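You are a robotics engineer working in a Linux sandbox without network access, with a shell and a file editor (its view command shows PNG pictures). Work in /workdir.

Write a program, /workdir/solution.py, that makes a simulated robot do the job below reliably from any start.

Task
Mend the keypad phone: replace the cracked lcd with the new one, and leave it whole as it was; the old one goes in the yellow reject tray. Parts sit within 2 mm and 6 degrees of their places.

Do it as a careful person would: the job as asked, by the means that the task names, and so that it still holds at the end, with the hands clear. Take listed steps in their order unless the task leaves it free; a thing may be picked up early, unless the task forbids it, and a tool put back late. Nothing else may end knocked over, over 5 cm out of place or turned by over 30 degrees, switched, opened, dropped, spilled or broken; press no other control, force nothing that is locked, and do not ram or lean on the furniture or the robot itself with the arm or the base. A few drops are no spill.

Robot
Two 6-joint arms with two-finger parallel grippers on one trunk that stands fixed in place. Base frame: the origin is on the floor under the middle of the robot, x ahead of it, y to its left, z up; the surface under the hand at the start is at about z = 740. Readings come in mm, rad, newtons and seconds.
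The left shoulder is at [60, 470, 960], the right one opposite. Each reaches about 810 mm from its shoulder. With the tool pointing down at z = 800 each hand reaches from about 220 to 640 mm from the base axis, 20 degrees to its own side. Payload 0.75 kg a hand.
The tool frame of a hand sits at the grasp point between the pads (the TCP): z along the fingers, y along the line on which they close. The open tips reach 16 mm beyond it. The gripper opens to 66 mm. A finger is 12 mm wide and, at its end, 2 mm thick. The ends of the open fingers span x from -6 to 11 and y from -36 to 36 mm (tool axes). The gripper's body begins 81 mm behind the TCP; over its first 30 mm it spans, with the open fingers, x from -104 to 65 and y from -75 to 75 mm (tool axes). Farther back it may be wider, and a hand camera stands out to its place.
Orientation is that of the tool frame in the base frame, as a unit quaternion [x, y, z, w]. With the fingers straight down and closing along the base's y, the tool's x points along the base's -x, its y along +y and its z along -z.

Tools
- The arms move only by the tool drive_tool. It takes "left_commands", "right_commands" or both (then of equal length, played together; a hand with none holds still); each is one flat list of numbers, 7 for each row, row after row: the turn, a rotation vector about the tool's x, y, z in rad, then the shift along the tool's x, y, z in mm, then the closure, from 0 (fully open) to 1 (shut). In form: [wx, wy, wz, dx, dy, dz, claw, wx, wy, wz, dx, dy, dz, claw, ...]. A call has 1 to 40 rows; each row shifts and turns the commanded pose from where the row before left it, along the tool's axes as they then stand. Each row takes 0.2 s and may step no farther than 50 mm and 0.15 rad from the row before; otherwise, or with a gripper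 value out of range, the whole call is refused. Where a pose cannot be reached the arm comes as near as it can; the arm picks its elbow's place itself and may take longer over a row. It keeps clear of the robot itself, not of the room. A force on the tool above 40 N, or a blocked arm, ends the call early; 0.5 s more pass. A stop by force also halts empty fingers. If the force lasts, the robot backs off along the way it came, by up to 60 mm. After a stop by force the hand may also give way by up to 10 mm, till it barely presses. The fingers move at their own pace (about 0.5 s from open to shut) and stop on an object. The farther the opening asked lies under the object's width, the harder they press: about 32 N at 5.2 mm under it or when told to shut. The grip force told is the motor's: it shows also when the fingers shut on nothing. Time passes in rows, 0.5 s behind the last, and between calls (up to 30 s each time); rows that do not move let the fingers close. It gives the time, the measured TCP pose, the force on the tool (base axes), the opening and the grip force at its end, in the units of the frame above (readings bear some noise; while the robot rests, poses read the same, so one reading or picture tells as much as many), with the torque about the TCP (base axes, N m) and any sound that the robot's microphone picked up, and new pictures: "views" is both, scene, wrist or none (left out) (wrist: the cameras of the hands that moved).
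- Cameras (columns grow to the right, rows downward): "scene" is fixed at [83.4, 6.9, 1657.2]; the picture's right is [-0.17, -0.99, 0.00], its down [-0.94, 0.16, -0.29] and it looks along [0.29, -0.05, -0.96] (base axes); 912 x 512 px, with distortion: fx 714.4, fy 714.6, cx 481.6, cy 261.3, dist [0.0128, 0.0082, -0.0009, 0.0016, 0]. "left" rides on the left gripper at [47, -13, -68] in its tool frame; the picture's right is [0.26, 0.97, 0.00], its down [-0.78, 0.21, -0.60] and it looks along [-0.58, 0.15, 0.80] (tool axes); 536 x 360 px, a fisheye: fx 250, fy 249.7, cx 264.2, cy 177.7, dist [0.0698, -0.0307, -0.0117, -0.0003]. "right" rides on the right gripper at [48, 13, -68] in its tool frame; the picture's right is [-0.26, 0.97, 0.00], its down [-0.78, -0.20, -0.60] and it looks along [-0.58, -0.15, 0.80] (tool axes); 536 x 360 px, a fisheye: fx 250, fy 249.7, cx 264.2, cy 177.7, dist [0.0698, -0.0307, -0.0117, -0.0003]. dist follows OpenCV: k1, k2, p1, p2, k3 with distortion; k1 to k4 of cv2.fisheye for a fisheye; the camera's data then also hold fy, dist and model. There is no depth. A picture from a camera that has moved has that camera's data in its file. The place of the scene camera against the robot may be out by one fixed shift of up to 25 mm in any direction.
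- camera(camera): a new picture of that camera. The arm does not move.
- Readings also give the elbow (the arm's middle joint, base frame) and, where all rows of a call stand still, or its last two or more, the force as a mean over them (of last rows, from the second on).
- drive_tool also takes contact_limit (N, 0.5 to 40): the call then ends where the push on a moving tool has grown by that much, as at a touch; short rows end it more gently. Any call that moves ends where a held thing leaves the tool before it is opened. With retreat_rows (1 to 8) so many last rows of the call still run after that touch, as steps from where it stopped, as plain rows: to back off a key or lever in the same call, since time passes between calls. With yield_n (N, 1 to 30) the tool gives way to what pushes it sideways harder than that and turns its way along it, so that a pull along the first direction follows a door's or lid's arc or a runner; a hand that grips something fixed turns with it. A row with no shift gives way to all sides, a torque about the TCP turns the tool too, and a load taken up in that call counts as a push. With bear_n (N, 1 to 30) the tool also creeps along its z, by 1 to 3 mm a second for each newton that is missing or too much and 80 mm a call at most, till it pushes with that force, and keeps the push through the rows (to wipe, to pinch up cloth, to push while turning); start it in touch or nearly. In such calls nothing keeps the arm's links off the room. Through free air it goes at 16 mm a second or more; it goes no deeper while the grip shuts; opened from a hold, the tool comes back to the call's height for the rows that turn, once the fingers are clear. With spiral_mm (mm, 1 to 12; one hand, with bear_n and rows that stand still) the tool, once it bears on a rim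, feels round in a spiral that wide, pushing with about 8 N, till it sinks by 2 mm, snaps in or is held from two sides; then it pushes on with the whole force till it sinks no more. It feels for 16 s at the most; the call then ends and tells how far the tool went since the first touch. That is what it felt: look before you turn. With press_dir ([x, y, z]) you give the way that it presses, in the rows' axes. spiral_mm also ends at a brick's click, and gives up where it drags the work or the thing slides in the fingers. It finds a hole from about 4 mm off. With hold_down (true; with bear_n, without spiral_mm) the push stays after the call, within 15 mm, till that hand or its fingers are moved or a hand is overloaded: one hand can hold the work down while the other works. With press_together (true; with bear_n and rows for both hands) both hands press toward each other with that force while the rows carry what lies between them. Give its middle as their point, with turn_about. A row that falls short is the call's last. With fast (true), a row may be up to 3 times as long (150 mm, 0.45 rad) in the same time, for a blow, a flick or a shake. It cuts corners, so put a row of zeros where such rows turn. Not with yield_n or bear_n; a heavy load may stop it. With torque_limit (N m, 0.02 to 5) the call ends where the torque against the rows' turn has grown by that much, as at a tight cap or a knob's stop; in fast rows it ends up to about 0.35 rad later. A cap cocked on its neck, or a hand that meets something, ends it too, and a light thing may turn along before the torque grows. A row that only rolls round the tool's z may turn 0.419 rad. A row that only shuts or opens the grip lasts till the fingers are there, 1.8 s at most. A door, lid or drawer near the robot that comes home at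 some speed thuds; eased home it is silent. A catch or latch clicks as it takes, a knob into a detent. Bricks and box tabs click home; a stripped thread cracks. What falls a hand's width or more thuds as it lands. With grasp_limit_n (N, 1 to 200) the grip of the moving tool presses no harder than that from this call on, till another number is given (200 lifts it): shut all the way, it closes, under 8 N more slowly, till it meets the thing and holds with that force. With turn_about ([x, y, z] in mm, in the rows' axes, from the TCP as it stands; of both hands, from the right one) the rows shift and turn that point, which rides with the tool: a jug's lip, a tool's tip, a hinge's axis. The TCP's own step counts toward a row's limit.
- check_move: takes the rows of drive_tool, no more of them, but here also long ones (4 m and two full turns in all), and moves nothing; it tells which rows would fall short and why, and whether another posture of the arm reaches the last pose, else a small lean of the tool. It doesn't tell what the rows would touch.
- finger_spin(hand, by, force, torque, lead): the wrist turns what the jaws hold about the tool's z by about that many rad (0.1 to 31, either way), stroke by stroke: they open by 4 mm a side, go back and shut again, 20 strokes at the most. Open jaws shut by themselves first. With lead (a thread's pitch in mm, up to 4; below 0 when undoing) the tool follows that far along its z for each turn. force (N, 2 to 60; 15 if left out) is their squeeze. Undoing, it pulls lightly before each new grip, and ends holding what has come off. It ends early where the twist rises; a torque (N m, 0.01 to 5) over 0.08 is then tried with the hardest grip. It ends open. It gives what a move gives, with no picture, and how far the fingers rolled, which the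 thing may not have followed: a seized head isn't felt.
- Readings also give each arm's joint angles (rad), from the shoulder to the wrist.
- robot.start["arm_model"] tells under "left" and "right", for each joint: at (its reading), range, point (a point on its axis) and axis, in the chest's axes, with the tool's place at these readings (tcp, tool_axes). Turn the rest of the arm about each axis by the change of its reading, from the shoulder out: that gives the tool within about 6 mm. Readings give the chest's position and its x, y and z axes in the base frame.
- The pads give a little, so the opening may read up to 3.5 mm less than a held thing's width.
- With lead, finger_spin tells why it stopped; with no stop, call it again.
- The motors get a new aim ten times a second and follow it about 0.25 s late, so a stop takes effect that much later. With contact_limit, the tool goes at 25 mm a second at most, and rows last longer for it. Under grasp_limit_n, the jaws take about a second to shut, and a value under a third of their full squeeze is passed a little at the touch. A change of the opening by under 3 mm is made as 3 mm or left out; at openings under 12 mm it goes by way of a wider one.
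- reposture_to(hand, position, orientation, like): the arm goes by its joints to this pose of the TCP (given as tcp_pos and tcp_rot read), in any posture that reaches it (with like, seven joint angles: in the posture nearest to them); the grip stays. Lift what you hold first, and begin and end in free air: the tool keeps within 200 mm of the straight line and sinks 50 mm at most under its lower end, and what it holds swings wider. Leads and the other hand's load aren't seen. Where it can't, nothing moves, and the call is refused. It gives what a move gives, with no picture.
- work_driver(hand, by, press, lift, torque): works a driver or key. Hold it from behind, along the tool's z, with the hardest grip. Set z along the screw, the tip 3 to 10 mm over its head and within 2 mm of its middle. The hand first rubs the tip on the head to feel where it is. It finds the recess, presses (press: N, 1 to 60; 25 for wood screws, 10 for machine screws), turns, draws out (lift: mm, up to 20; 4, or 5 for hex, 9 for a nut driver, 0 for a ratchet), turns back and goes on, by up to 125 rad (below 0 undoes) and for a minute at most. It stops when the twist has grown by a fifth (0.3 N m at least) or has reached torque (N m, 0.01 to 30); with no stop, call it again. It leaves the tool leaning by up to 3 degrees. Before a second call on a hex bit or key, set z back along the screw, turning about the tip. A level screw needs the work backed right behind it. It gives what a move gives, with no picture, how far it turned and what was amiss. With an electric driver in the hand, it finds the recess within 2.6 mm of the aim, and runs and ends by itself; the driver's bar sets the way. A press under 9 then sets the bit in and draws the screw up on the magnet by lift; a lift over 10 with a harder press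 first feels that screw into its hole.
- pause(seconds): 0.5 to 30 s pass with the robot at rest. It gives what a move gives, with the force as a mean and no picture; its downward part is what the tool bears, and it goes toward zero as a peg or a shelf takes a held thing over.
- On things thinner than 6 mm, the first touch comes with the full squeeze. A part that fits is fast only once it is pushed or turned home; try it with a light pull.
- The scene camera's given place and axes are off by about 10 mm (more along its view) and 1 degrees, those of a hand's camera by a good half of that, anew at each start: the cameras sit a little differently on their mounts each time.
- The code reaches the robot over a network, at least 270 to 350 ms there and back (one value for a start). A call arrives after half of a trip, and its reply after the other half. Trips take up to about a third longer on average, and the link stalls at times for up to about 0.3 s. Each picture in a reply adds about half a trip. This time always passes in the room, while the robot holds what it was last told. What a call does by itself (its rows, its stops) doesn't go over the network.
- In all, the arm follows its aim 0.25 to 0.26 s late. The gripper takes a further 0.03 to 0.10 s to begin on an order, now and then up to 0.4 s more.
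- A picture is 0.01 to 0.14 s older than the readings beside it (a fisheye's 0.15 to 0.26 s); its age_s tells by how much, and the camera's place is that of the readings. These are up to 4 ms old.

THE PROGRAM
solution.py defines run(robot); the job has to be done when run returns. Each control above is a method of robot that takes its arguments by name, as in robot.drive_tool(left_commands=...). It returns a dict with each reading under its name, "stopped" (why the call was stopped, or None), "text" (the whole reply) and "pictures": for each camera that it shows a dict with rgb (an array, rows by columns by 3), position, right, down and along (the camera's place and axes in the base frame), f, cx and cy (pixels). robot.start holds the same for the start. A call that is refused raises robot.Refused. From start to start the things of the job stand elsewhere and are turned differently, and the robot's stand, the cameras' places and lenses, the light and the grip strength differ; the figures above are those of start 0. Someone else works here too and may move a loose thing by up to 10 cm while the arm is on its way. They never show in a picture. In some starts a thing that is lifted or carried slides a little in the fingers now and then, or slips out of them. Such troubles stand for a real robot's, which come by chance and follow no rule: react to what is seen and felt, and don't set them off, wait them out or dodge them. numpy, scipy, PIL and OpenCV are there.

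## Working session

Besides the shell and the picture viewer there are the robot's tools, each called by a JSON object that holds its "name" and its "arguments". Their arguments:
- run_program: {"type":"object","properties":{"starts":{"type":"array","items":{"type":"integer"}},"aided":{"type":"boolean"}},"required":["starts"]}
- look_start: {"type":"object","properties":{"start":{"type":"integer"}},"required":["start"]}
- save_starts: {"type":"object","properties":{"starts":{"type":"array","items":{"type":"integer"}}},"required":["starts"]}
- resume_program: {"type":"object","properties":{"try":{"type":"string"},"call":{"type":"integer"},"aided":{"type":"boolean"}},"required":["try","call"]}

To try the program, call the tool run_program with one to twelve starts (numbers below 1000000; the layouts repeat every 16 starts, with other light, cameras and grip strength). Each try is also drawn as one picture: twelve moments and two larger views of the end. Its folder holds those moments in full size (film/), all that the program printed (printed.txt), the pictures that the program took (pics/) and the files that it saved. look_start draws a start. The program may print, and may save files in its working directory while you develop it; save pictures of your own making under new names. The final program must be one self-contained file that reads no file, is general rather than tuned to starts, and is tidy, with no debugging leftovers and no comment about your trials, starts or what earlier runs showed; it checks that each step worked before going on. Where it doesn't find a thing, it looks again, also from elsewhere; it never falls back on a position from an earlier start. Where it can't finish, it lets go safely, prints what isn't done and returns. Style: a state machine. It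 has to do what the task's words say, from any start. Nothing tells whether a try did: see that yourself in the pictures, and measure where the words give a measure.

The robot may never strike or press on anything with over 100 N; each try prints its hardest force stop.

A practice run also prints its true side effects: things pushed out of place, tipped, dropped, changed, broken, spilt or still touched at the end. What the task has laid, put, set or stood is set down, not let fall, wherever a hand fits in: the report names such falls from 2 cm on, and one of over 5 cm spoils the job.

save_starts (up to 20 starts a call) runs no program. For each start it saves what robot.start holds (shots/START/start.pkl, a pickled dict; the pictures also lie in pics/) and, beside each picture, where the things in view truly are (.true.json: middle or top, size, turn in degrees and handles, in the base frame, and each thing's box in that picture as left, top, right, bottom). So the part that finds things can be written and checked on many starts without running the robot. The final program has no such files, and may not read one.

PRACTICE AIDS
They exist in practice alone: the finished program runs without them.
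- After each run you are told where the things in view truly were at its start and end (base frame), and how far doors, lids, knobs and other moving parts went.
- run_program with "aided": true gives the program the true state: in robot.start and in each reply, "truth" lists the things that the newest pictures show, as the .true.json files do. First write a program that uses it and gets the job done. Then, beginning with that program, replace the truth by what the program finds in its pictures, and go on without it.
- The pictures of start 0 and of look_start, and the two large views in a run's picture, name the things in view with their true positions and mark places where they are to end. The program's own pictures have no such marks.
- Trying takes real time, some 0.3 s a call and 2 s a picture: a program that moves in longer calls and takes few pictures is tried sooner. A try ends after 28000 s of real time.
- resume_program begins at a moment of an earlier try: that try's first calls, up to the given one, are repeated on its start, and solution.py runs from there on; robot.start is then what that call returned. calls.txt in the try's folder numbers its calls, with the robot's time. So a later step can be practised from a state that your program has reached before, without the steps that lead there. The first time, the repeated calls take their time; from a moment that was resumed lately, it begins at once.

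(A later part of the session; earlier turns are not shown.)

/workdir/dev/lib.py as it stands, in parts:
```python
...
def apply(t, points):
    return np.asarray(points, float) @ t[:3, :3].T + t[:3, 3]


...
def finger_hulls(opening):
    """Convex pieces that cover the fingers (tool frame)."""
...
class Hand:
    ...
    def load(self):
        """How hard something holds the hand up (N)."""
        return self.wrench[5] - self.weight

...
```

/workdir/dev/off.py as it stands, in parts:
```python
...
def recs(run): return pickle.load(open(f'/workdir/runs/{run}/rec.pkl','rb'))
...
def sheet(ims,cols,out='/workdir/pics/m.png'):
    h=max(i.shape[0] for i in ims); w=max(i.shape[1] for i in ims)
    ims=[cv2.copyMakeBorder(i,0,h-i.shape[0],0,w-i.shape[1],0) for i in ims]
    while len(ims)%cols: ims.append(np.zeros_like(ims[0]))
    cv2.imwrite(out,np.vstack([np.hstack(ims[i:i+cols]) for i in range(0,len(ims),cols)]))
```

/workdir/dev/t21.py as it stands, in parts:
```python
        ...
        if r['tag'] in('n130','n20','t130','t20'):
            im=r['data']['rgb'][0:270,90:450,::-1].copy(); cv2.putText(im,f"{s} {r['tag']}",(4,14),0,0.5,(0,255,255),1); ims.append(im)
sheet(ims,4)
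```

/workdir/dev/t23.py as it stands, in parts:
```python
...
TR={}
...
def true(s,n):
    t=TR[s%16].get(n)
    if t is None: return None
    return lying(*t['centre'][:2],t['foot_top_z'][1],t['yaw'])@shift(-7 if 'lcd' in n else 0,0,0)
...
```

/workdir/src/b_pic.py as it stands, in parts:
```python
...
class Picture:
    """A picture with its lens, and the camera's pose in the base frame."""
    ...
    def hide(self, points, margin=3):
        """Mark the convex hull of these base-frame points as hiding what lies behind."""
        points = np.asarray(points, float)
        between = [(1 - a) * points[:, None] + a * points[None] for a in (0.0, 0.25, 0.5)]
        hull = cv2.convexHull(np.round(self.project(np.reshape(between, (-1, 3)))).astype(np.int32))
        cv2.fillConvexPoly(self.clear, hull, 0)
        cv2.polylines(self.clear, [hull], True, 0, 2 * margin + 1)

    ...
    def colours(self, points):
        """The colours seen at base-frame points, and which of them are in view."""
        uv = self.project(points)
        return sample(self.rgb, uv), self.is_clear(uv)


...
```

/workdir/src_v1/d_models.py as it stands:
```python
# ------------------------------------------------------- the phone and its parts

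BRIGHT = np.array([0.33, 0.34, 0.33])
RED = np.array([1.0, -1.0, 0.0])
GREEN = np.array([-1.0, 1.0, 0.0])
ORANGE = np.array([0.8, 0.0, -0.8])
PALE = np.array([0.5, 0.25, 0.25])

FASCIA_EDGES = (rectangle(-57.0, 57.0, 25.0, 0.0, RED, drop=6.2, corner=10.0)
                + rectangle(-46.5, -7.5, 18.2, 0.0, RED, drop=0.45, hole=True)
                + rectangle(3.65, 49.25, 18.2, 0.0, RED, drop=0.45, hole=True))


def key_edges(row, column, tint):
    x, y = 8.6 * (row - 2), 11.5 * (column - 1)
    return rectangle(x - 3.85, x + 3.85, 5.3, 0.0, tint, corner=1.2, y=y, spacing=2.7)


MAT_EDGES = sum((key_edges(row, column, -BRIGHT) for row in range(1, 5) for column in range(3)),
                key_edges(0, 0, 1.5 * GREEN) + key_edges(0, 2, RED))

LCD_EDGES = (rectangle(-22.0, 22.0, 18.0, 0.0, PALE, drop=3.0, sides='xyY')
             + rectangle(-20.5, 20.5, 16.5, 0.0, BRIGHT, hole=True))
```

```bash
cd /workdir; cat src/c_fit.py src/d_models.py
```

```text
# --------------------------------------------------------------- edge models

class Edges:
    """Points on a thing's edges, each with its direction, its outward side and the colour step there.

    drop is the height of a wall of the same colour under the edge: where the
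    camera sees that wall, the step lies at the wall's foot. With a drop of NaN
    the wall's look is unknown, and the edge is left out there.
    """

    FIELDS = ('point', 'along', 'out', 'tint', 'drop')

    def __init__(self, point, along, out, tint, drop):
        self.point, self.along, self.out, self.tint, self.drop = point, along, out, tint, drop

    def __add__(self, other):
        return Edges(*(np.concatenate([getattr(self, f), getattr(other, f)]) for f in self.FIELDS))

    def __len__(self):
        return len(self.point)

    def only(self, keep):
        return Edges(*(getattr(self, f)[keep] for f in self.FIELDS))

    def seen_from(self, in_camera):
        """The edges as they show to a camera in whose frame the thing has this pose."""
        facing = ((inverse(in_camera)[:3, 3] - self.point) * self.out).sum(1) > 0
        point = self.point - np.outer(np.where(facing, self.drop, 0.0), UP)
        return Edges(point, self.along, self.out, self.tint, self.drop).only(np.isfinite(point[:, 2]))

    def outline(self, picture, in_camera):
        """The points' pixels, and their outward normals in the picture."""
        uv, ahead, outside = picture.pixels(apply(in_camera, np.array(
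            [self.point, self.point + 0.3 * self.along, self.point + 0.3 * self.out])))
        normal = unit(ahead - uv)[:, ::-1] * [1, -1]
        return uv, normal * np.where(((outside - uv) * normal).sum(1) < 0, -1, 1)[:, None]


def segment(a, b, out, tint, drop=0.0, spacing=2.0):
    a, b = np.array(a, float), np.array(b, float)
    count = max(2, int(round(np.linalg.norm(b - a) / spacing)) + 1)
    rows = np.ones((count, 1))
    return Edges(np.linspace(a, b, count), rows * unit(b - a), rows * np.array(out, float),
                 rows * np.array(tint, float), np.full(count, float(drop)))


def rectangle(x0, x1, half, z, tint, drop=0.0, corner=1.5, hole=False, y=0.0, sides='xXyY', spacing=2.0):
    """The edges of a level rectangle whose inside (for a hole: outside) has the tint."""
    s = -1.0 if hole else 1.0
    y0, y1 = y - half, y + half
    lines = {'x': ((x0, y0 + corner, z), (x0, y1 - corner, z), (-s, 0, 0)),
             'X': ((x1, y0 + corner, z), (x1, y1 - corner, z), (s, 0, 0)),
             'y': ((x0 + corner, y0, z), (x1 - corner, y0, z), (0, -s, 0)),
             'Y': ((x0 + corner, y1, z), (x1 - corner, y1, z), (0, s, 0))}
    parts = [segment(*lines[side], tint, drop, spacing) for side in sides]
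    return sum(parts[1:], parts[0])


class Fit:
    """A fitted pose, with the number of edge points in view and of those that agree."""

    def __init__(self, t, in_view, count):
        self.pose, self.in_view, self.count = t, in_view, count
        self.share = count / max(in_view, 1)


EDGE_MIN = 10.0


def refine(views, start, sigma, reaches=(6, 4, 2.5, 2), prior=None):
    """Fit one pose to the edges in (picture, edges) views.

    sigma holds the prior's spread: degrees about, and mm along, the thing's axes.
    """
    prior = start if prior is None else prior
    stiff = 1.0 / np.r_[np.radians(sigma[:3]), sigma[3:]]
    nudges = np.diag([1e-4] * 3 + [1e-2] * 3)
    nudged = [from_twist(v) for v in nudges]
    t = start
    for reach in reaches:
        found = []
        for picture, model in views:
            to_camera = inverse(picture.camera)
            edges = model.seen_from(to_camera @ t)
            uv, normal = edges.outline(picture, to_camera @ t)
            offset, height = find_edges(picture.rgb, uv, normal, edges.tint, reach)
            goal = uv + offset[:, None] * normal
            clear = picture.is_clear(uv) & picture.is_clear(goal)
            found.append((picture, to_camera, edges.point[clear], goal[clear], normal[clear], height[clear]))
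        height = np.concatenate([f[5] for f in found])
        trust = np.clip(height / (2.5 * EDGE_MIN), 0, 1) * (height > EDGE_MIN)

        def misses(at):
            return np.concatenate([((pic.pixels(apply(cam @ at, p)) - q) * n).sum(1)
                                   for pic, cam, p, q, n, _ in found])

        for scale in (0.6, 0.4, 0.25, 0.25):
            miss = misses(t)
            slope = np.array([misses(t @ n) - miss for n in nudged]).T / nudges.diagonal()
            weight = trust / (1 + (miss / (scale * max(reach, 2))) ** 2) ** 2 / 0.6 ** 2
            normal_matrix = slope.T @ (slope * weight[:, None]) + np.diag(stiff ** 2)
            pull = slope.T @ (weight * miss) + stiff ** 2 * to_twist(inverse(prior) @ t)
            t = t @ from_twist(-np.linalg.solve(normal_matrix, pull))
    return Fit(t, len(height), int(((np.abs(misses(t)) < 0.8) & (height > EDGE_MIN)).sum()))


def best_guesses(picture, edges, guesses, keep=3, blur=1.5):
    """The poses, of many, at which the edges best meet the picture's colour steps."""
    image = cv2.GaussianBlur(picture.rgb, (0, 0), blur)
    guesses = inverse(picture.camera) @ np.asarray(guesses)
    edges = edges.seen_from(guesses[len(guesses) // 2]).only(slice(None, None, max(1, len(edges) // 80)))
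    scores = []
    for chunk in np.array_split(guesses, 1 + len(guesses) // 1000):
        uv, outside = (picture.pixels(p @ chunk[:, :3, :3].transpose(0, 2, 1) + chunk[:, None, :3, 3])
                       for p in (edges.point, edges.point + 0.3 * edges.out))
        step = unit(outside - uv) * 1.3 * blur
        fall = ((sample(image, uv - step) - sample(image, uv + step)) * edges.tint).sum(-1)
        scores.append((np.tanh(fall / 30.0) * picture.is_clear(uv)).sum(1))
    best = []
    for i in np.argsort(-np.concatenate(scores))[:300]:
        if all(np.abs(apply(guesses[i], edges.point) - apply(b, edges.point)).max() > 3.0 for b in best):
            best.append(guesses[i])
            if len(best) == keep:
                break
    return [picture.camera @ b for b in best]


def spread_around(t, xy, step, yaws=(0.0,), heights=(0.0,)):
    """A grid of poses round t, in its own axes."""
    line = np.arange(-np.ceil(xy / step), np.ceil(xy / step) + 0.5) * step
    grid = np.array(np.meshgrid(line, line, heights)).reshape(3, -1).T
    out = np.tile(np.array([turn('z', yaw) for yaw in yaws])[:, None], (1, len(grid), 1, 1))
    out[:, :, :3, 3] = grid
    return t @ out.reshape(-1, 4, 4)


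def locate(picture, edges, guess, xy, yaw=4.0, height=0.0, sigma=(3, 3, 6, 10, 10, 6)):
    """Search round a guess for the thing, and fit it; the guess wins unless another fit is clearly better."""
    distance = np.linalg.norm(guess[:3, 3] - picture.camera[:3, 3])
    pixel = distance / picture.focal[0]
    blur = np.clip(0.7 / pixel, 0.6, 1.5)
    step = max(1.0, 2.0 * blur * pixel)
    size = np.linalg.norm(edges.point[:, :2], axis=1).max()
    yaws = np.linspace(-yaw, yaw, 1 + 2 * int(np.ceil(np.radians(yaw) * size / (1.5 * step))))
    heights = np.linspace(-height, height, 1 + 2 * int(np.ceil(height * size / distance / (1.5 * step))))
    reaches = np.clip(np.array([2.4, 1.6, 1.0, 0.8]) / pixel, 1.5, 6.0)
    starts = [guess] + best_guesses(picture, edges, spread_around(guess, xy, step, yaws, heights), blur=blur)
    fits = [refine([(picture, edges)], s, np.array(sigma, float), reaches, guess) for s in starts]
    return max(fits, key=lambda fit: fit.count * (1.05 if fit is fits[0] else 1.0))


# ---------------------------------------------------- the things, and finding them
# Each thing's frame lies in the middle of its top, with x toward the phone's keypad end.

TABLE = 740.0
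BRIGHT = np.array([0.33, 0.34, 0.33])
RED = np.array([1.0, -1.0, 0.0])
GREEN = np.array([-1.0, 1.0, 0.0])
ORANGE = np.array([0.8, 0.0, -0.8])
YELLOW = np.array([0.4, 0.4, -0.8])
PALE = np.array([0.5, 0.25, 0.25])

FASCIA_EDGES = (rectangle(-57.0, 57.0, 25.0, 0.0, RED, drop=6.2, corner=10.0)
                + rectangle(-46.5, -7.5, 18.2, 0.0, RED, drop=0.45, hole=True)
                + rectangle(3.65, 49.25, 18.2, 0.0, RED, drop=0.45, hole=True))


def key_edges(row, column, tint):
    x, y = 8.6 * (row - 2), 11.5 * (column - 1)
    return rectangle(x - 3.85, x + 3.85, 5.3, 0.0, tint, corner=1.2, y=y, spacing=2.7)


MAT_EDGES = sum((key_edges(row, column, -BRIGHT) for row in range(1, 5) for column in range(3)),
                key_edges(0, 0, 1.5 * GREEN) + key_edges(0, 2, RED))

LCD_EDGES = (rectangle(-22.0, 22.0, 18.0, 0.0, PALE, drop=np.nan, sides='xyY')
             + segment((22.0, -16.5, 0), (22.0, -9.5, 0), (1, 0, 0), PALE, np.nan)
             + segment((22.0, 9.5, 0), (22.0, 16.5, 0), (1, 0, 0), PALE, np.nan)
             + segment((22.0, -6.0, 0), (22.0, 6.0, 0), (1, 0, 0), -ORANGE, np.nan)
             + rectangle(-20.5, 20.5, 16.5, 0.0, BRIGHT, hole=True)
             + rectangle(25.0, 36.0, 8.0, -3.6, ORANGE, sides='XyY', spacing=1.3))

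TRAY_EDGES = rectangle(-55.0, 55.0, 45.0, 0.0, YELLOW, drop=22.0, corner=11.0, spacing=3.0)


class Patch:
    """A plainly coloured piece of a thing: its hues, its area in mm2 and its place on the thing."""

    def __init__(self, hues, saturation, area, place):
        self.hues, self.saturation, self.area, self.place = hues, saturation, area, place

    def blobs(self, picture, centre, radius, pitch=1.25):
        """Middles of such pieces in the level square round a base-frame point, the nearest first."""
        line = np.arange(-radius, radius, pitch)
        points = np.stack(np.meshgrid(centre[0] + line, centre[1] + line, centre[2]), -1)[:, :, 0]
        colours, in_view = picture.colours(points)
        hue, saturation, value = cv2.split(cv2.cvtColor(colours, cv2.COLOR_RGB2HSV))
        mask = (in_view & (value > 50) & (saturation > self.saturation)
                & ((hue - self.hues[0]) % 360 < self.hues[1] - self.hues[0]))
        _, _, stats, middles = cv2.connectedComponentsWithStats(mask.astype(np.uint8))
        fitting = np.abs(np.log(stats[1:, cv2.CC_STAT_AREA] * pitch ** 2 / self.area) + 0.3) < 1.0
        middles = middles[1:][fitting] * pitch - radius
        return [centre + np.r_[m, 0.0] for m in sorted(middles, key=np.linalg.norm)]


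class Thing:
    """Something that the cameras can find: its looks, its size and where it was last seen."""

    def __init__(self, name, edges, patch, length, width, height):
        self.name, self.edges, self.patch = name, edges, patch
        self.length, self.width, self.height = length, width, height
        self.pose = None

    def agrees(self, picture, fit):
        return fit.share > 0.6 and fit.count > 0.35 * len(self.edges)

    def candidates(self, picture, centre, radius, top):
        """Fits of the thing, with its top at about this height, at each patch of its colour."""
        slack = 0.05 * np.sqrt(self.patch.area)
        for blob in self.patch.blobs(picture, np.r_[centre[:2], top], radius)[:8]:
            pixel = np.linalg.norm(blob - picture.camera[:3, 3]) / picture.focal[0]
            guesses = spread_around(shift(*blob), 2.0 + slack, 1.0 + slack / 2, np.arange(0.0, 360.0, 4.0))
            guesses = guesses @ shift(*-np.array(self.patch.place))
            starts = best_guesses(picture, self.edges, guesses, keep=3, blur=np.clip(1.2 / pixel, 0.8, 3.0))
            fits = [locate(picture, self.edges, start, 2.0 + slack, 4.0, 0.06 * pixel * picture.focal[0],
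                           (5, 5, 10, 20, 20, 20)) for start in starts]
            yield max(fits, key=lambda fit: fit.count)


FASCIA = Thing('fascia', FASCIA_EDGES, Patch((-18, 16), 0.38, 2600.0, (-2.0, 0.0, 0.0)), 114.0, 50.0, 7.0)
MAT = Thing('key mat', MAT_EDGES, Patch((85, 170), 0.25, 80.0, (-17.2, -11.5, 0.0)), 48.0, 39.0, 7.2)
LCD = Thing('lcd', LCD_EDGES, Patch((10, 38), 0.28, 200.0, (28.5, 0.0, 0.0)), 72.0, 36.0, 5.5)
TRAY = Thing('tray', TRAY_EDGES, Patch((36, 65), 0.45, 10500.0, (0.0, 0.0, 0.0)), 110.0, 90.0, 22.0)
```

```bash
cd /workdir; cat src/e_hand.py
```

```text
# ------------------------------------------------------------------ the hands

FULL_OPENING = 66.0
TIP = np.array([3.6, 0.0, 16.0])          # middle of the fingers' ends, tool frame
JOINTS = [0, 1, 3, 4, 5, 6]
ROW_MM, ROW_RAD = 30.0, 0.12
MOST_CALLS = 1500
SHOULDER_PLAY = 0.030                     # rad of command that friction takes when the shoulder turns round


def finger_edges(opening):
    """The outline of the two fingers' ends, as the hand's camera sees it (tool frame)."""
    parts = []
    for s in (-1.0, 1.0):
        y = s * opening / 2
        for a, b, out in (((8.91, y + s * 3.1, 13.83), (14.61, y + s * 14.8, -14.07), (1, s, 0)),
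                          ((-2.0, y + s * 0.15, 13.83), (-11.92, y + s * 2.86, -14.07), (-1, -s, 0)),
                          ((6.53, y - s * 0.05, 15.94), (0.7, y - s * 0.05, 15.98), (0, -s, 0))):
            parts.append(segment(a, b, unit(np.array(out, float)), -BRIGHT, spacing=2.3 if out[0] else 1.0))
    return sum(parts[1:], parts[0])


def finger_hulls(opening):
    """Convex pieces that cover the fingers (tool frame)."""
    tip = [(8.5, 0, 16), (8.5, 2.3, 16), (-1.3, 0, 16), (-1.3, 2.3, 16)]
    middle = [(17, 0, -25), (17, 19.5, -25), (-16, 3, -25), (-16, 19.5, -25)]
    knuckle = [(24, 0, -36), (24, 24, -36), (26, 0, -46), (26, 26, -46), (20, 0, -65), (20, 30, -65),
               (-28, 4, -60), (-28, 30, -60)]
    return [(np.array(piece, float) + (0, opening / 2, 0)) * (1, s, 1)
            for s in (-1, 1) for piece in (tip + middle, middle + knuckle)]


class Stuck(Exception):
    """A step did not work, and the job can't go on."""


class Hand:
    """One arm: its readings, its commanded pose, and moves that allow for the joints' friction."""

    def __init__(self, robot, side):
        self.robot, self.side = robot, side
        self.model = robot.start['arm_model'][side]
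        self.chest = pose(np.array(robot.start['chest axes'], float).T, robot.start['chest position'])
        self.take(robot.start)
        self.command = self.pose.copy()
        self.calls = 0
        self.adrift = False
        self.trail, self.weight = np.zeros(6), 2.5
        self.claw = 1.0 - min(self.opening / FULL_OPENING, 1.0)
        self.mount = inverse(self.pose) @ Picture(robot.start['pictures'][side]).camera

    def take(self, reply):
        key = self.side + '_'
        self.reply = reply
        self.pose = pose(Rotation.from_quat(reply[key + 'tcp_rot']).as_matrix(), reply[key + 'tcp_pos'])
        self.angles = np.array(reply[key + 'joint angles'], float)[JOINTS]
        self.opening = reply[key + 'opening']
        self.grip = reply[key + 'finger_force']
        self.wrench = np.r_[reply[key + 'ft_torque'], reply[key + 'contact_force']]

    def kinematics(self, angles):
        """The tool's pose and Jacobian at these joint angles."""
        t, axes, points = self.chest, [], []
        for j, angle in zip(JOINTS, angles):
            axis, point = unit(np.array(self.model['axis'][j], float)), np.array(self.model['point'][j], float)
            axes.append(t[:3, :3] @ axis)
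            points.append(apply(t, point))
            rot = Rotation.from_rotvec(axis * (angle - self.model['at'][j])).as_matrix()
            t = t @ pose(rot, point - rot @ point)
        tool = t @ pose(Rotation.from_matrix(np.array(self.model['tool_axes'], float).T).as_matrix(),
                        self.model['tcp'])
        return tool, np.vstack([np.transpose(axes), np.cross(axes, tool[:3, 3] - np.array(points)).T])

    def drive(self, goals, still=0, speed=ROW_MM, **options):
        """Lead the commanded pose through these poses, then stand for some rows."""
        rows, at = [], self.command
        for goal in goals:
            step = gap(goal, at)
            count = int(max(1, np.ceil(np.linalg.norm(step[3:]) / speed), np.ceil(np.linalg.norm(step[:3]) / ROW_RAD)))
            for _ in range(count):
                ahead = moved(at, step / count)
                rows.append(list(to_twist(inverse(at) @ ahead)) + [self.claw])
                at = ahead
        rows += [[0.0] * 6 + [self.claw]] * still
        self.calls += 1
        if len(rows) > 120 or self.calls > MOST_CALLS:
            raise Stuck('the %s arm has moved more than the job should take' % self.side)
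        for first in range(0, len(rows), 40):
            flat = [float(v) for row in rows[first:first + 40] for v in row]
            self.take(self.robot.drive_tool(**{self.side + '_commands': flat}, **options))
            if self.reply['stopped'] or 'out of reach' in self.reply['text']:
                self.command, self.adrift = self.pose.copy(), True
                return False
        self.command = at
        return True

    def anchor(self):
        """In free air: make the commanded pose known again, after a call that was cut short."""
        self.command, self.adrift = self.pose.copy(), False
        self.take(self.robot.reposture_to(
            hand=self.side, position=self.pose[:3, 3].tolist(),
            orientation=Rotation.from_matrix(self.pose[:3, :3]).as_quat().tolist(),
            like=[float(a) for a in self.reply[self.side + '_joint angles']]))

    def set_opening(self, width, **options):
        self.claw = float(np.clip(1.0 - width / FULL_OPENING, 0.0, 1.0))
        return self.drive([], still=5, **options)

    def travel(self, *goals):
        """A long move. It ends some millimetres off, and up to 15 mm low unless it ends downward."""
        return self.drive([moved(goal, self.trail) for goal in goals], still=1)

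    def land(self, goal):
        """Come down on a pose from above, and note how the arm trails and feels when it sinks freely."""
        aim = moved(goal, self.trail)
        done = self.drive([raised(aim, 24.0), raised(aim, 12.0), aim], still=1)
        if done:
            self.trail, self.weight = gap(self.command, self.pose), self.wrench[5]
        return done

    def sink(self, goal, margin=0.6):
        """Creep down to a pose's height, steering toward it; False where something is in the way."""
        for _ in range(20):
            miss = gap(goal, self.pose)
            left, off = -miss[5], np.hypot(miss[3], miss[4])
            if left < margin:
                return True
            step = 0.6 * miss
            step[:3] -= np.clip(step[:3], -0.003, 0.003)
            step[3:5] *= max(1.0 - 0.3 / (off + 1e-6), 0.0)
            step[5] = -np.clip(0.4 * left, 0.7, 5.0)
            if not self.drive([moved(self.command, step)], still=1) or self.load() > 4.0:
                return False
        return False

    def load(self):
        """How hard something holds the hand up (N)."""
        return self.wrench[5] - self.weight

    def touch_down(self, most):
        """Go on down till something bears the hand; tell whether it did within so many mm."""
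        lowest = self.pose[2, 3] - most
        for _ in range(int(most) + 8):
            if self.load() > 3.5:
                return True
            if self.pose[2, 3] < lowest or not self.drive([raised(self.command, -1.5)], still=1):
                break
        return False

    def slackened(self, share):
        """The command that holds the hand where it is, with this share of the shoulder's friction turned round."""
        jacobian = self.kinematics(self.angles)[1]
        return moved(self.pose, self.trail + jacobian[:, 1] * share * SHOULDER_PLAY * np.sign(jacobian[5, 1]))

    def ease(self):
        """Stop pressing on things."""
        self.drive([self.slackened(0.4)], still=1)

    def lift(self, height, speed=8.0):
        """Straight up. The shoulder has to turn round first, or the wrist would swing the fingers aside."""
        start = self.slackened(1.0)
        return self.drive([start, raised(start, height)], still=1, speed=speed)

    def look(self):
        """A picture from the hand's camera, with the fingers masked."""
        self.drive([], still=1, views='wrist')
        picture = Picture(self.reply['pictures'][self.side], self.pose @ self.mount)
        for hull in finger_hulls(self.opening):
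            picture.hide(apply(self.pose, hull))
        return picture

    def calibrate(self):
        """Find how the camera sits on the hand, from the outline of the fingers."""
        views = []
        for width in (42.0, FULL_OPENING):
            self.set_opening(width)
            self.drive([], still=1, views='wrist')
            views.append((Picture(self.reply['pictures'][self.side], np.eye(4)), finger_edges(self.opening)))
        fit = fit_mount(views, self.mount)
        self.mount = inverse(fit.pose)
        return fit


def fit_mount(views, given):
    """The tool's pose in the camera's frame."""
    guess = inverse(given)
    starts = best_guesses(*views[-1], spread_around(np.eye(4), 12.0, 1.0, heights=np.arange(-16, 17, 4.0)) @ guess)
    fits = [refine(views, s, np.array([0.5, 0.5, 0.5, 20, 20, 20]), prior=guess) for s in starts]
    return max(fits, key=lambda fit: fit.count)
```

```bash
cd /workdir; cat dev/dbg.py dev/x0.py dev/e20b.py dev/off.py dev/t23.py
```

```text
import pickle as _pk
np.set_printoptions(precision=2, suppress=True, linewidth=200)
_LOG=open('log.txt','w'); _REC=[]
def log(*a): print(*a,file=_LOG); _LOG.flush()
def f1(v): return '['+' '.join(f'{a:.1f}' for a in v)+']'
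def pp(t): return f1(t[:3,3])+f' yaw {yaw_of(t):.1f} rp '+f1(np.degrees([np.arcsin(t[2,1]),-np.arcsin(t[2,0])]))
def gg(a,b):
    g=gap(a,b); return f1(g[3:])+f1(np.degrees(g[:3]))
def truth(o,name):
    for t in o.get('truth',[]):
        if t['name']==name: return t
def tt(o,name):
    t=truth(o,name); return None if t is None else (t.get('centre'),t.get('yaw'),t.get('tilt'),t.get('foot_top_z'))
def extra(o):
    skip=('time','left_','right_','chest','left joints','right joints')
    return [l for l in o['text'].split('\n') if not l.startswith(skip)]
def snap(h,tag):
    p=h.look(); o=h.reply
    _REC.append(dict(tag=tag,side=h.side,data=o['pictures'][h.side],pose=h.pose,mount=h.mount,opening=h.opening,truth=o.get('truth')))
    _pk.dump(_REC,open('rec.pkl','wb')); return p
def st(h,tag): log(tag,'t',h.reply['time'],'pos',f1(h.pose[:3,3]),'cmd-rd',gg(h.command,h.pose),'F',f1(h.wrench[3:]),'op',h.opening,h.grip,h.reply['stopped'] or '',extra(h.reply) or '')
DOWN=pose(np.diag([-1.,1.,-1.]))

import time as _time
_T0=_time.time(); WALL=900
_drive0=Hand.drive
def _drive(self,*a,**k):
    if _time.time()-_T0>WALL: raise SystemExit('watchdog')
    return _drive0(self,*a,**k)
Hand.drive=_drive
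grasp=lambda x,z,tilt=0: shift(x,0,z)@DOWN@turn('y',tilt)@shift(*-TIP)
def inhand(L,T,tilt=0): return pp(inverse(L.pose@inverse(grasp(0,0,tilt)))@T)
def dump(L,**k):
    _pk.dump(dict(k,mount=L.mount,command=L.command,claw=L.claw,model=L.model),open('state.pkl','wb'))
def restore(robot,side,path):
    S=_pk.load(open(path,'rb')); L=Hand.__new__(Hand); L.robot=robot; L.side=side; L.calls=0; L.adrift=False; L.trail=np.r_[np.zeros(5),4.0]; L.weight=2.0; L.chest=shift(0,0,960)
    for k in('mount','command','claw','model'): setattr(L,k,S[k])
    L.take(robot.start); return L,S
def see(L,tag,E,T,xy=4,**k):
    p=snap(L,tag); f=locate(p,E,T,xy,**k); log(tag,'%.2f %d'%(f.share,f.count),pp(f.pose),'inhand',inhand(L,f.pose)); return f.pose
def seat(L,name,E,C,H,top=20,n=30,want=2.5):
    T=C@inverse(H)
    L.travel(raised(T,40)); L.land(raised(T,15))
    H=inverse(L.pose)@see(L,'carried',E,L.pose@H); T=C@inverse(H)
    L.land(raised(T,12)); log(L.sink(raised(T,2.5)),L.weight)
    for i in range(n):
        miss=gap(T,L.pose); fz=L.load(); lat=np.hypot(*miss[3:5])
        log('    ',pp(inverse(C)@L.pose@H),'want',want,'lead',gg(L.command,L.pose),'F',f1(L.wrench[3:]),extra(L.reply) or '')
        if 'snap' in L.reply['text'] or fz>top: break
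        if fz>want-1.5 and (lat<0.45 or miss[5]>-0.7): want+=2.5
        step=np.zeros(6)
        step[3:5]=miss[3:5]*min(1.2,1.2/lat); step[2]=0.7*miss[2]; step[:2]=0.3*miss[:2]
        step[5]=np.clip((fz-want)*0.35,-1.0,0.6)
        L.drive([moved(L.command,step)],still=1)
    X=see(L,'pressed',E,L.pose@H); log('  seen in seat',pp(inverse(C)@X),tt(L.reply,name),f1(L.wrench[3:]))
    P=L.pose; L.ease(); L.set_opening(L.opening+12); log('eased',gg(L.pose,P)); L.lift(15); log('lifted',gg(L.pose,P))
    X=see(L,'left',E,C); log('  seen in seat',pp(inverse(C)@X),tt(L.reply,name))
    L.travel(raised(L.pose,35))
def pick(L,name,E,P,depth,spread):
    g=grasp(0,-depth)
    L.travel(raised(P@g,60)); L.set_opening(spread); P=see(L,'high',E,P,8)
    L.land(raised(P@g,20)); P=see(L,'low',E,P)
    L.land(raised(P@g,10)); log(L.sink(P@g)); log('at',gg(P@g,L.pose))
    L.set_opening(0); st(L,'shut'); P=see(L,'held',E,P); H=inverse(L.pose)@P; G=L.pose
    L.lift(15); st(L,'up'); log(gg(L.pose,G)); H=inverse(L.pose)@see(L,'up',E,L.pose@H); L.travel(raised(L.pose,45))
    return H
def run(robot):
    L,S=restore(robot,'left','/workdir/runs/017_start9/state.pkl'); W,H,G,M,MP=S['W'],S['H'],S['G'],S['M'],S['MP']; C=G@H
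    seat(L,'cracked lcd',LCD_EDGES,C,H)
    H=pick(L,'key mat',MAT_EDGES,MP,2.4,48)
    seat(L,'key mat',MAT_EDGES,M,H,top=10,want=1.5)
    H=pick(L,'fascia',FASCIA_EDGES,shift(-95,0,-27)@W,4.2,60)
    seat(L,'fascia',FASCIA_EDGES,W,H,top=25)
from lib import *
import pickle
np.set_printoptions(precision=2, suppress=True, linewidth=200)
def f1(v): return '['+' '.join(f'{a:.1f}' for a in v)+']'
def pp(t): return f1(t[:3,3])+f' yaw {yaw_of(t):.1f} rp '+f1(np.degrees([np.arcsin(t[2,1]),-np.arcsin(t[2,0])]))
def recs(run): return pickle.load(open(f'/workdir/runs/{run}/rec.pkl','rb'))
def pic(r):
    p=Picture(r['data'],r['pose']@r['mount'])
    for hull in finger_hulls(r['opening']): p.hide(apply(r['pose'],hull))
    return p
def rect(r,T,xr,yr,z=0,s=8,gamma=0.7):
    X,Y=np.meshgrid(np.arange(xr[0],xr[1],1/s),np.arange(yr[1],yr[0],-1/s))
    uv=pic(r).project(apply(T,np.stack([X,Y,X*0+z],-1))).astype(np.float32)
    im=cv2.remap(r['data']['rgb'],uv[...,0],uv[...,1],cv2.INTER_CUBIC)[:,:,::-1]
    im=np.ascontiguousarray((255*(im/255.)**gamma).astype(np.uint8))
    for x in range(int(np.ceil(xr[0]/5))*5,int(xr[1]),5):
        u=int(round((x-xr[0])*s))
        if x%10==0: cv2.putText(im,str(x),(u-8,12),0,0.4,(0,255,255))
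        for y in range(int(np.ceil(yr[0]/5))*5,int(yr[1]),5):
            v=int(round((yr[1]-y)*s)); cv2.circle(im,(u,v),1,(255,0,255),-1)
            if y%10==0: cv2.putText(im,str(y),(2,v+4),0,0.4,(0,255,255))
    return im
def overlay(p,items,sc=2,crop=(100,0,440,340),mask=True):
    im=p.rgb[:,:,::-1].clip(0,255).astype(np.uint8).copy()
    if mask: im[p.clear==0]=im[p.clear==0]//2+np.uint8([60,0,0])
    im=cv2.resize(im[crop[1]:crop[3],crop[0]:crop[2]],None,fx=sc,fy=sc,interpolation=cv2.INTER_CUBIC)
    for (e,T),c in zip(items,[(0,255,255),(255,0,255),(0,255,0),(255,255,0)]*3):
        uv,_=e.seen_from(inverse(p.camera)@T).outline(p,inverse(p.camera)@T)
        for a in uv[p.is_clear(uv)]: cv2.circle(im,(int(round((a[0]-crop[0]+.5)*sc-.5)),int(round((a[1]-crop[1]+.5)*sc-.5))),1,c,-1)
    return im
def sheet(ims,cols,out='/workdir/pics/m.png'):
    h=max(i.shape[0] for i in ims); w=max(i.shape[1] for i in ims)
    ims=[cv2.copyMakeBorder(i,0,h-i.shape[0],0,w-i.shape[1],0) for i in ims]
    while len(ims)%cols: ims.append(np.zeros_like(ims[0]))
    cv2.imwrite(out,np.vstack([np.hstack(ims[i:i+cols]) for i in range(0,len(ims),cols)]))
from off import *
import time,json,glob,sys
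TR={}
for s in range(16):
    T={}
    for f in glob.glob(f'/workdir/shots/{s}/pics/*.true.json'):
        for t in json.load(open(f))['things']: T[t['name']]=t
    TR[s]=T
def true(s,n):
    t=TR[s%16].get(n)
    if t is None: return None
    return lying(*t['centre'][:2],t['foot_top_z'][1],t['yaw'])@shift(-7 if 'lcd' in n else 0,0,0)
if __name__=='__main__':
  for s in(0,1,2,3,4,5,10,12):
    S=pickle.load(open(f'/workdir/shots/{s}/start.pkl','rb'))
    for r in pickle.load(open(f'/workdir/runs/021_start{s}/sv.pkl','rb')):
        p=Picture(r['data']); out=[]; t0=time.time()
        if r['pose'] is not None:
            for h in finger_hulls(66): p.hide(apply(r['pose'],h),6)
        for th,n,top in((FASCIA,'fascia',774),(MAT,'key mat',775),(LCD,'new lcd',757),(TRAY,'reject tray',762)):
            T=true(s,n)
            for f in th.candidates(p,np.array([420.,0]),450,top):
                d=inverse(T)@f.pose if T is not None else np.eye(4); ok=np.hypot(*d[:2,3])<60
                if ok or f.share>0.4: out.append(f"{n[:5] if ok else '!!'+n[:5]} {f.share:.2f}/{f.count} {np.hypot(*d[:2,3]):.0f},{d[2,3]:.0f} y{yaw_of(d):.0f}")
        print(s,r['tag'],'%.1fs'%(time.time()-t0),' | '.join(out))
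```

View /workdir/start0/pics/000_scene.png

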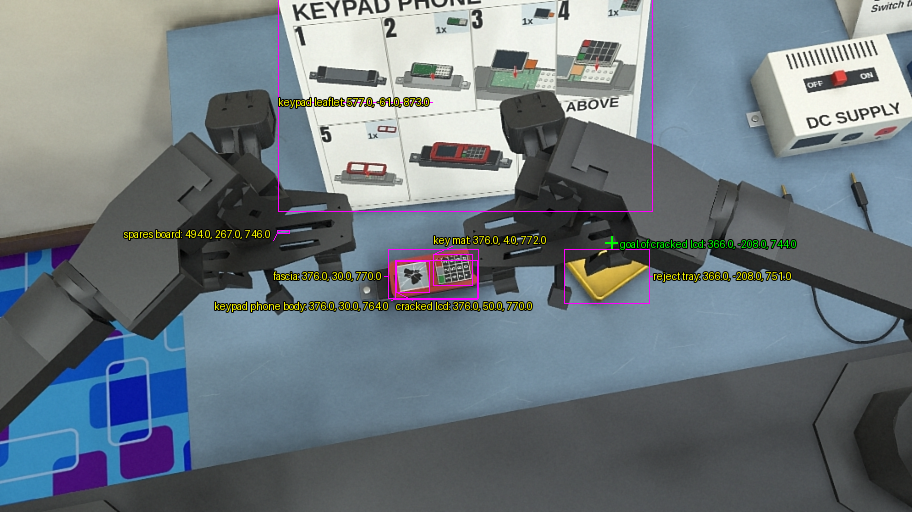

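```bash
cd /workdir/dev; cat > t24.py <<'E'
from off import *
ims=[]
for s in (0,3,5,12):
    for r in pickle.load(open(f'/workdir/runs/021_start{s}/sv.pkl','rb')):
        im=np.ascontiguousarray(r['data']['rgb'][:,:,::-1])
        if im.shape[1]>600: im=cv2.resize(im,None,fx=536/im.shape[1],fy=536/im.shape[1],interpolation=cv2.INTER_AREA)
        cv2.putText(im,f"{s} {r['tag']}",(5,15),0,0.5,(0,255,255)); ims.append(im); print(s,r['tag'],r['data']['rgb'].shape)
n=len(ims)//4
sheet([im for i,im in enumerate(ims) if i%n in (0,n-2,n-1)],3)
E
python3 t24.py
```

```text
0 scene (512, 912, 3)
0 left0 (360, 536, 3)
0 left1 (360, 536, 3)
0 right0 (360, 536, 3)
0 right1 (360, 536, 3)
3 scene (512, 912, 3)
3 left0 (360, 536, 3)
3 left1 (360, 536, 3)
3 right0 (360, 536, 3)
3 right1 (360, 536, 3)
5 scene (512, 912, 3)
5 left0 (360, 536, 3)
5 left1 (360, 536, 3)
5 right0 (360, 536, 3)
5 right1 (360, 536, 3)
12 scene (512, 912, 3)
12 left0 (360, 536, 3)
12 left1 (360, 536, 3)
12 right0 (360, 536, 3)
12 right1 (360, 536, 3)
```

View /workdir/pics/m.png

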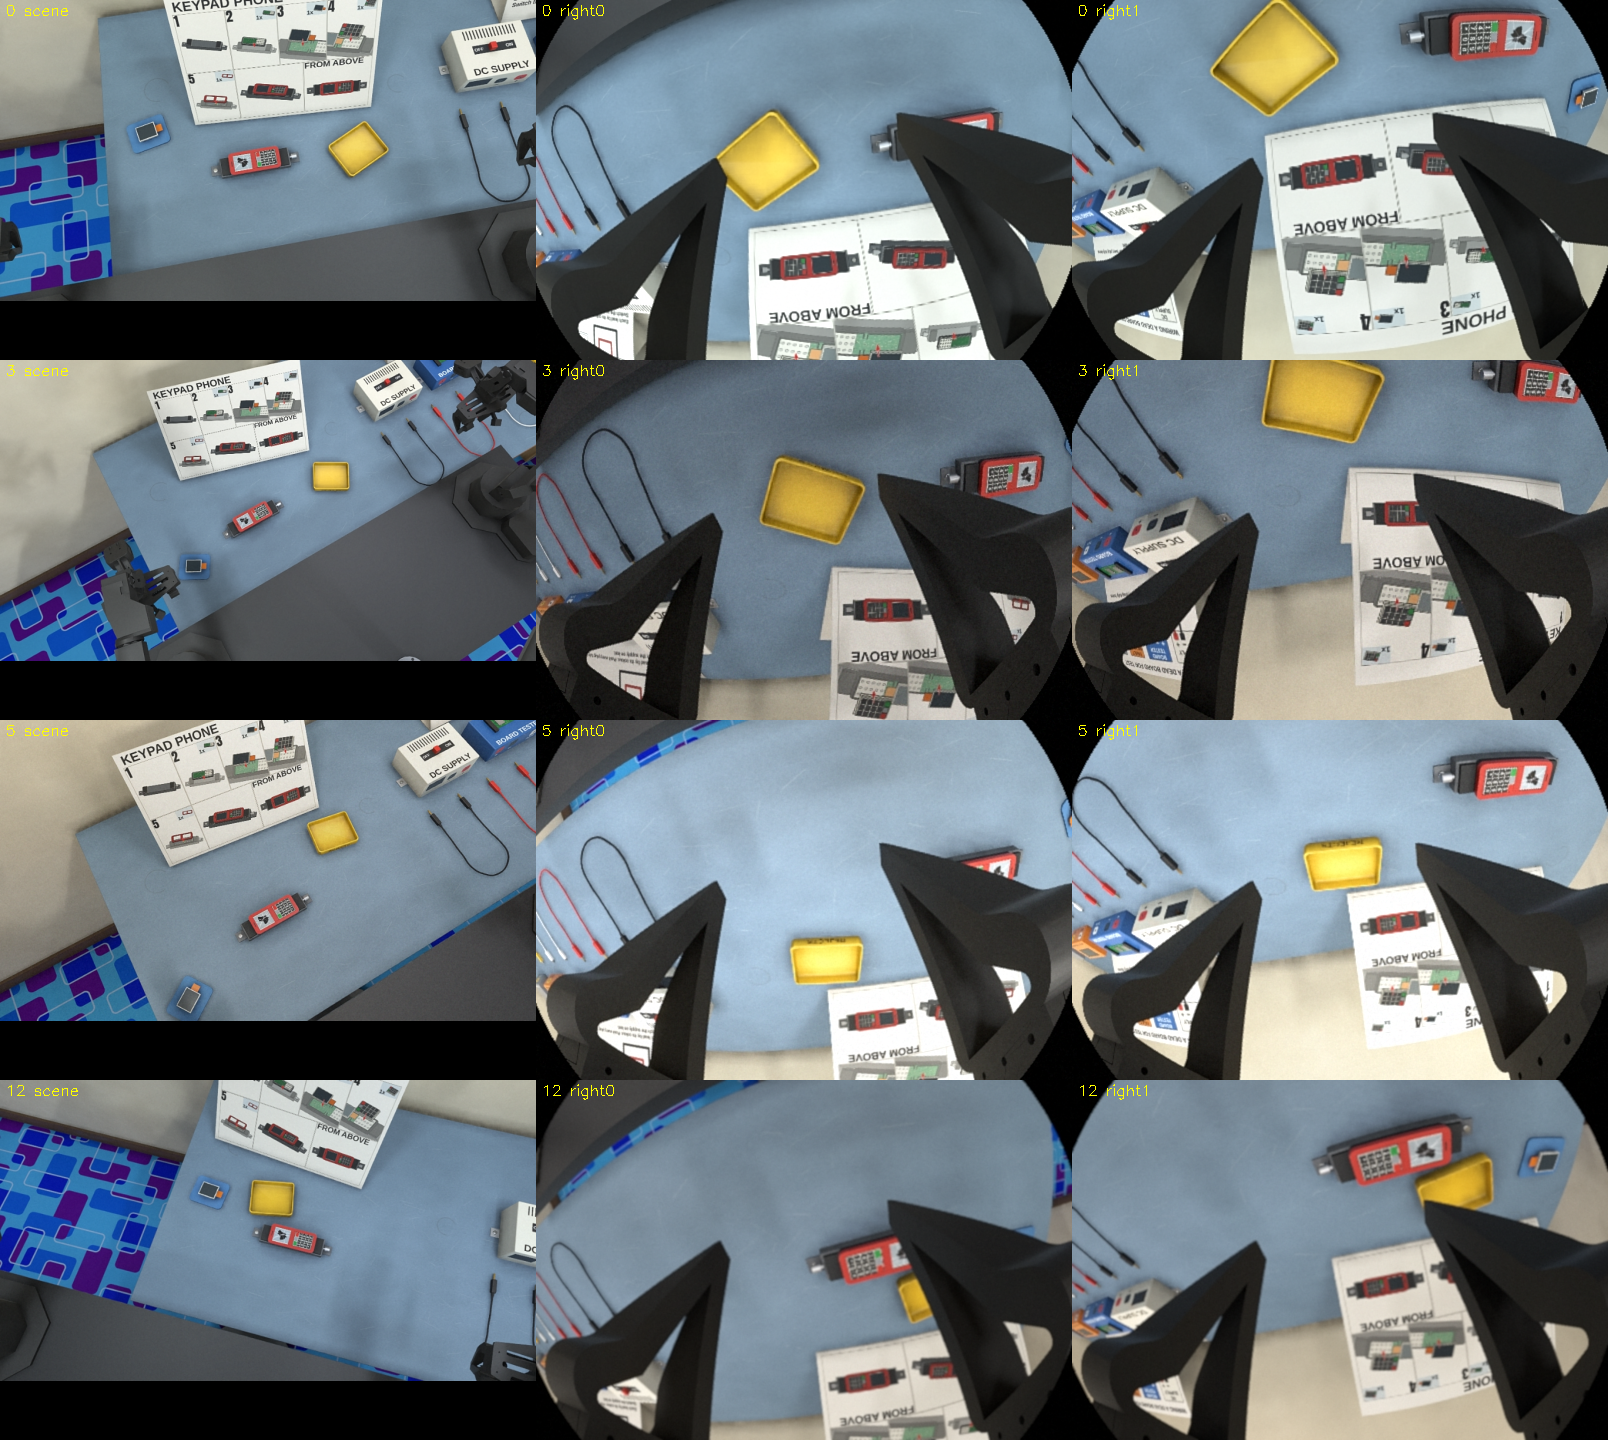

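```bash
cd /workdir/dev; cat > t25.py <<'E'
from t23 import *
def tone(c): return (c[...,2]-c[...,0])/(c.sum(-1)+30)
print(TR[0]['keypad leaflet']); print(TR[0]['spares board']); print(TR[0]['reject tray'])
for s in (0,1,2,3,4,5,10,12):
    out=[]
    for r in pickle.load(open(f'/workdir/runs/021_start{s}/sv.pkl','rb')):
        if r['tag'] not in('scene','left1','right1'): continue
        p=Picture(r['data'])
        if r['pose'] is not None:
            for h in finger_hulls(66): p.hide(apply(r['pose'],h),6)
        W=true(s,'fascia'); g=np.array(np.meshgrid(np.arange(-150,150,5.),np.arange(-170,-70,5.),[-34.])).reshape(3,-1).T
        c,v=p.colours(apply(W,g)); t=tone(c[v]) if v.sum()>5 else np.array([np.nan])
        L=np.array(TR[s]['keypad leaflet']['centre']); g=L+np.array(np.meshgrid([0.],np.arange(-100,100,5.),np.arange(-60,0,5.))).reshape(3,-1).T
        c2,v2=p.colours(g); l=tone(c2[v2]) if v2.sum()>5 else np.array([np.nan])
        out.append(f"{r['tag']} table {np.percentile(t,25):.3f} {np.median(t):.3f} {np.percentile(t,75):.3f} leaf {np.median(l):.3f}")
    print(s,' | '.join(out))
ims=[]
for s in (1,3,7,8,13,15):
    for r in recs(f'027_start{s}'):
        if r['tag'] in('n60','t60'):
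            im=np.ascontiguousarray(r['data']['rgb'][:,:,::-1]); t=tone(cv2.GaussianBlur(r['data']['rgb'].astype(np.float32),(0,0),1.5))
            ims.append(cv2.resize(np.hstack([im,cv2.applyColorMap(np.clip((t+0.1)/0.45*255,0,255).astype(np.uint8),cv2.COLORMAP_JET)]),None,fx=0.7,fy=0.7))
sheet(ims,2)
E
python3 t25.py
```

```text
{'name': 'keypad leaflet', 'centre': [577.0, -61.0, 873.0], 'size': [420.0, 193.0, 265.0], 'yaw': -94.0, 'tilt': 0, 'foot_top_z': [740.0, 1005.0], 'box': [16, 83, 240, 338]}
{'name': 'spares board', 'centre': [494.0, 267.0, 746.0], 'size': [90.0, 75.0, 12.0], 'yaw': -78.0, 'tilt': 0, 'foot_top_z': [740.0, 752.0], 'box': [272, 141, 324, 176]}
{'name': 'reject tray', 'centre': [366.0, -208.0, 751.0], 'size': [110.0, 90.0, 22.0], 'yaw': -65.0, 'tilt': 0, 'foot_top_z': [740.0, 762.0], 'box': [8, 9, 90, 102]}
0 scene table 0.091 0.092 0.093 leaf -0.001 | left1 table nan nan nan leaf nan | right1 table nan nan nan leaf 0.000
1 scene table 0.055 0.057 0.059 leaf -0.038 | left1 table nan nan nan leaf -0.026 | right1 table nan nan nan leaf -0.044
2 scene table 0.090 0.092 0.094 leaf -0.016 | left1 table nan nan nan leaf -0.019 | right1 table nan nan nan leaf -0.035
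3 scene table 0.098 0.099 0.100 leaf -0.004 | left1 table 0.088 0.090 0.092 leaf -0.009 | right1 table nan nan nan leaf -0.022
4 scene table 0.077 0.078 0.079 leaf -0.014 | left1 table 0.151 0.212 0.216 leaf nan | right1 table 0.087 0.089 0.090 leaf -0.004
5 scene table 0.066 0.068 0.070 leaf -0.021 | left1 table 0.067 0.069 0.071 leaf 0.003 | right1 table nan nan nan leaf -0.002
10 scene table 0.050 0.053 0.055 leaf -0.050 | left1 table 0.046 0.047 0.049 leaf -0.058 | right1 table 0.049 0.053 0.055 leaf nan
12 scene table 0.105 0.106 0.108 leaf 0.004 | left1 table nan nan nan leaf -0.022 | right1 table 0.071 0.071 0.072 leaf -0.032
```

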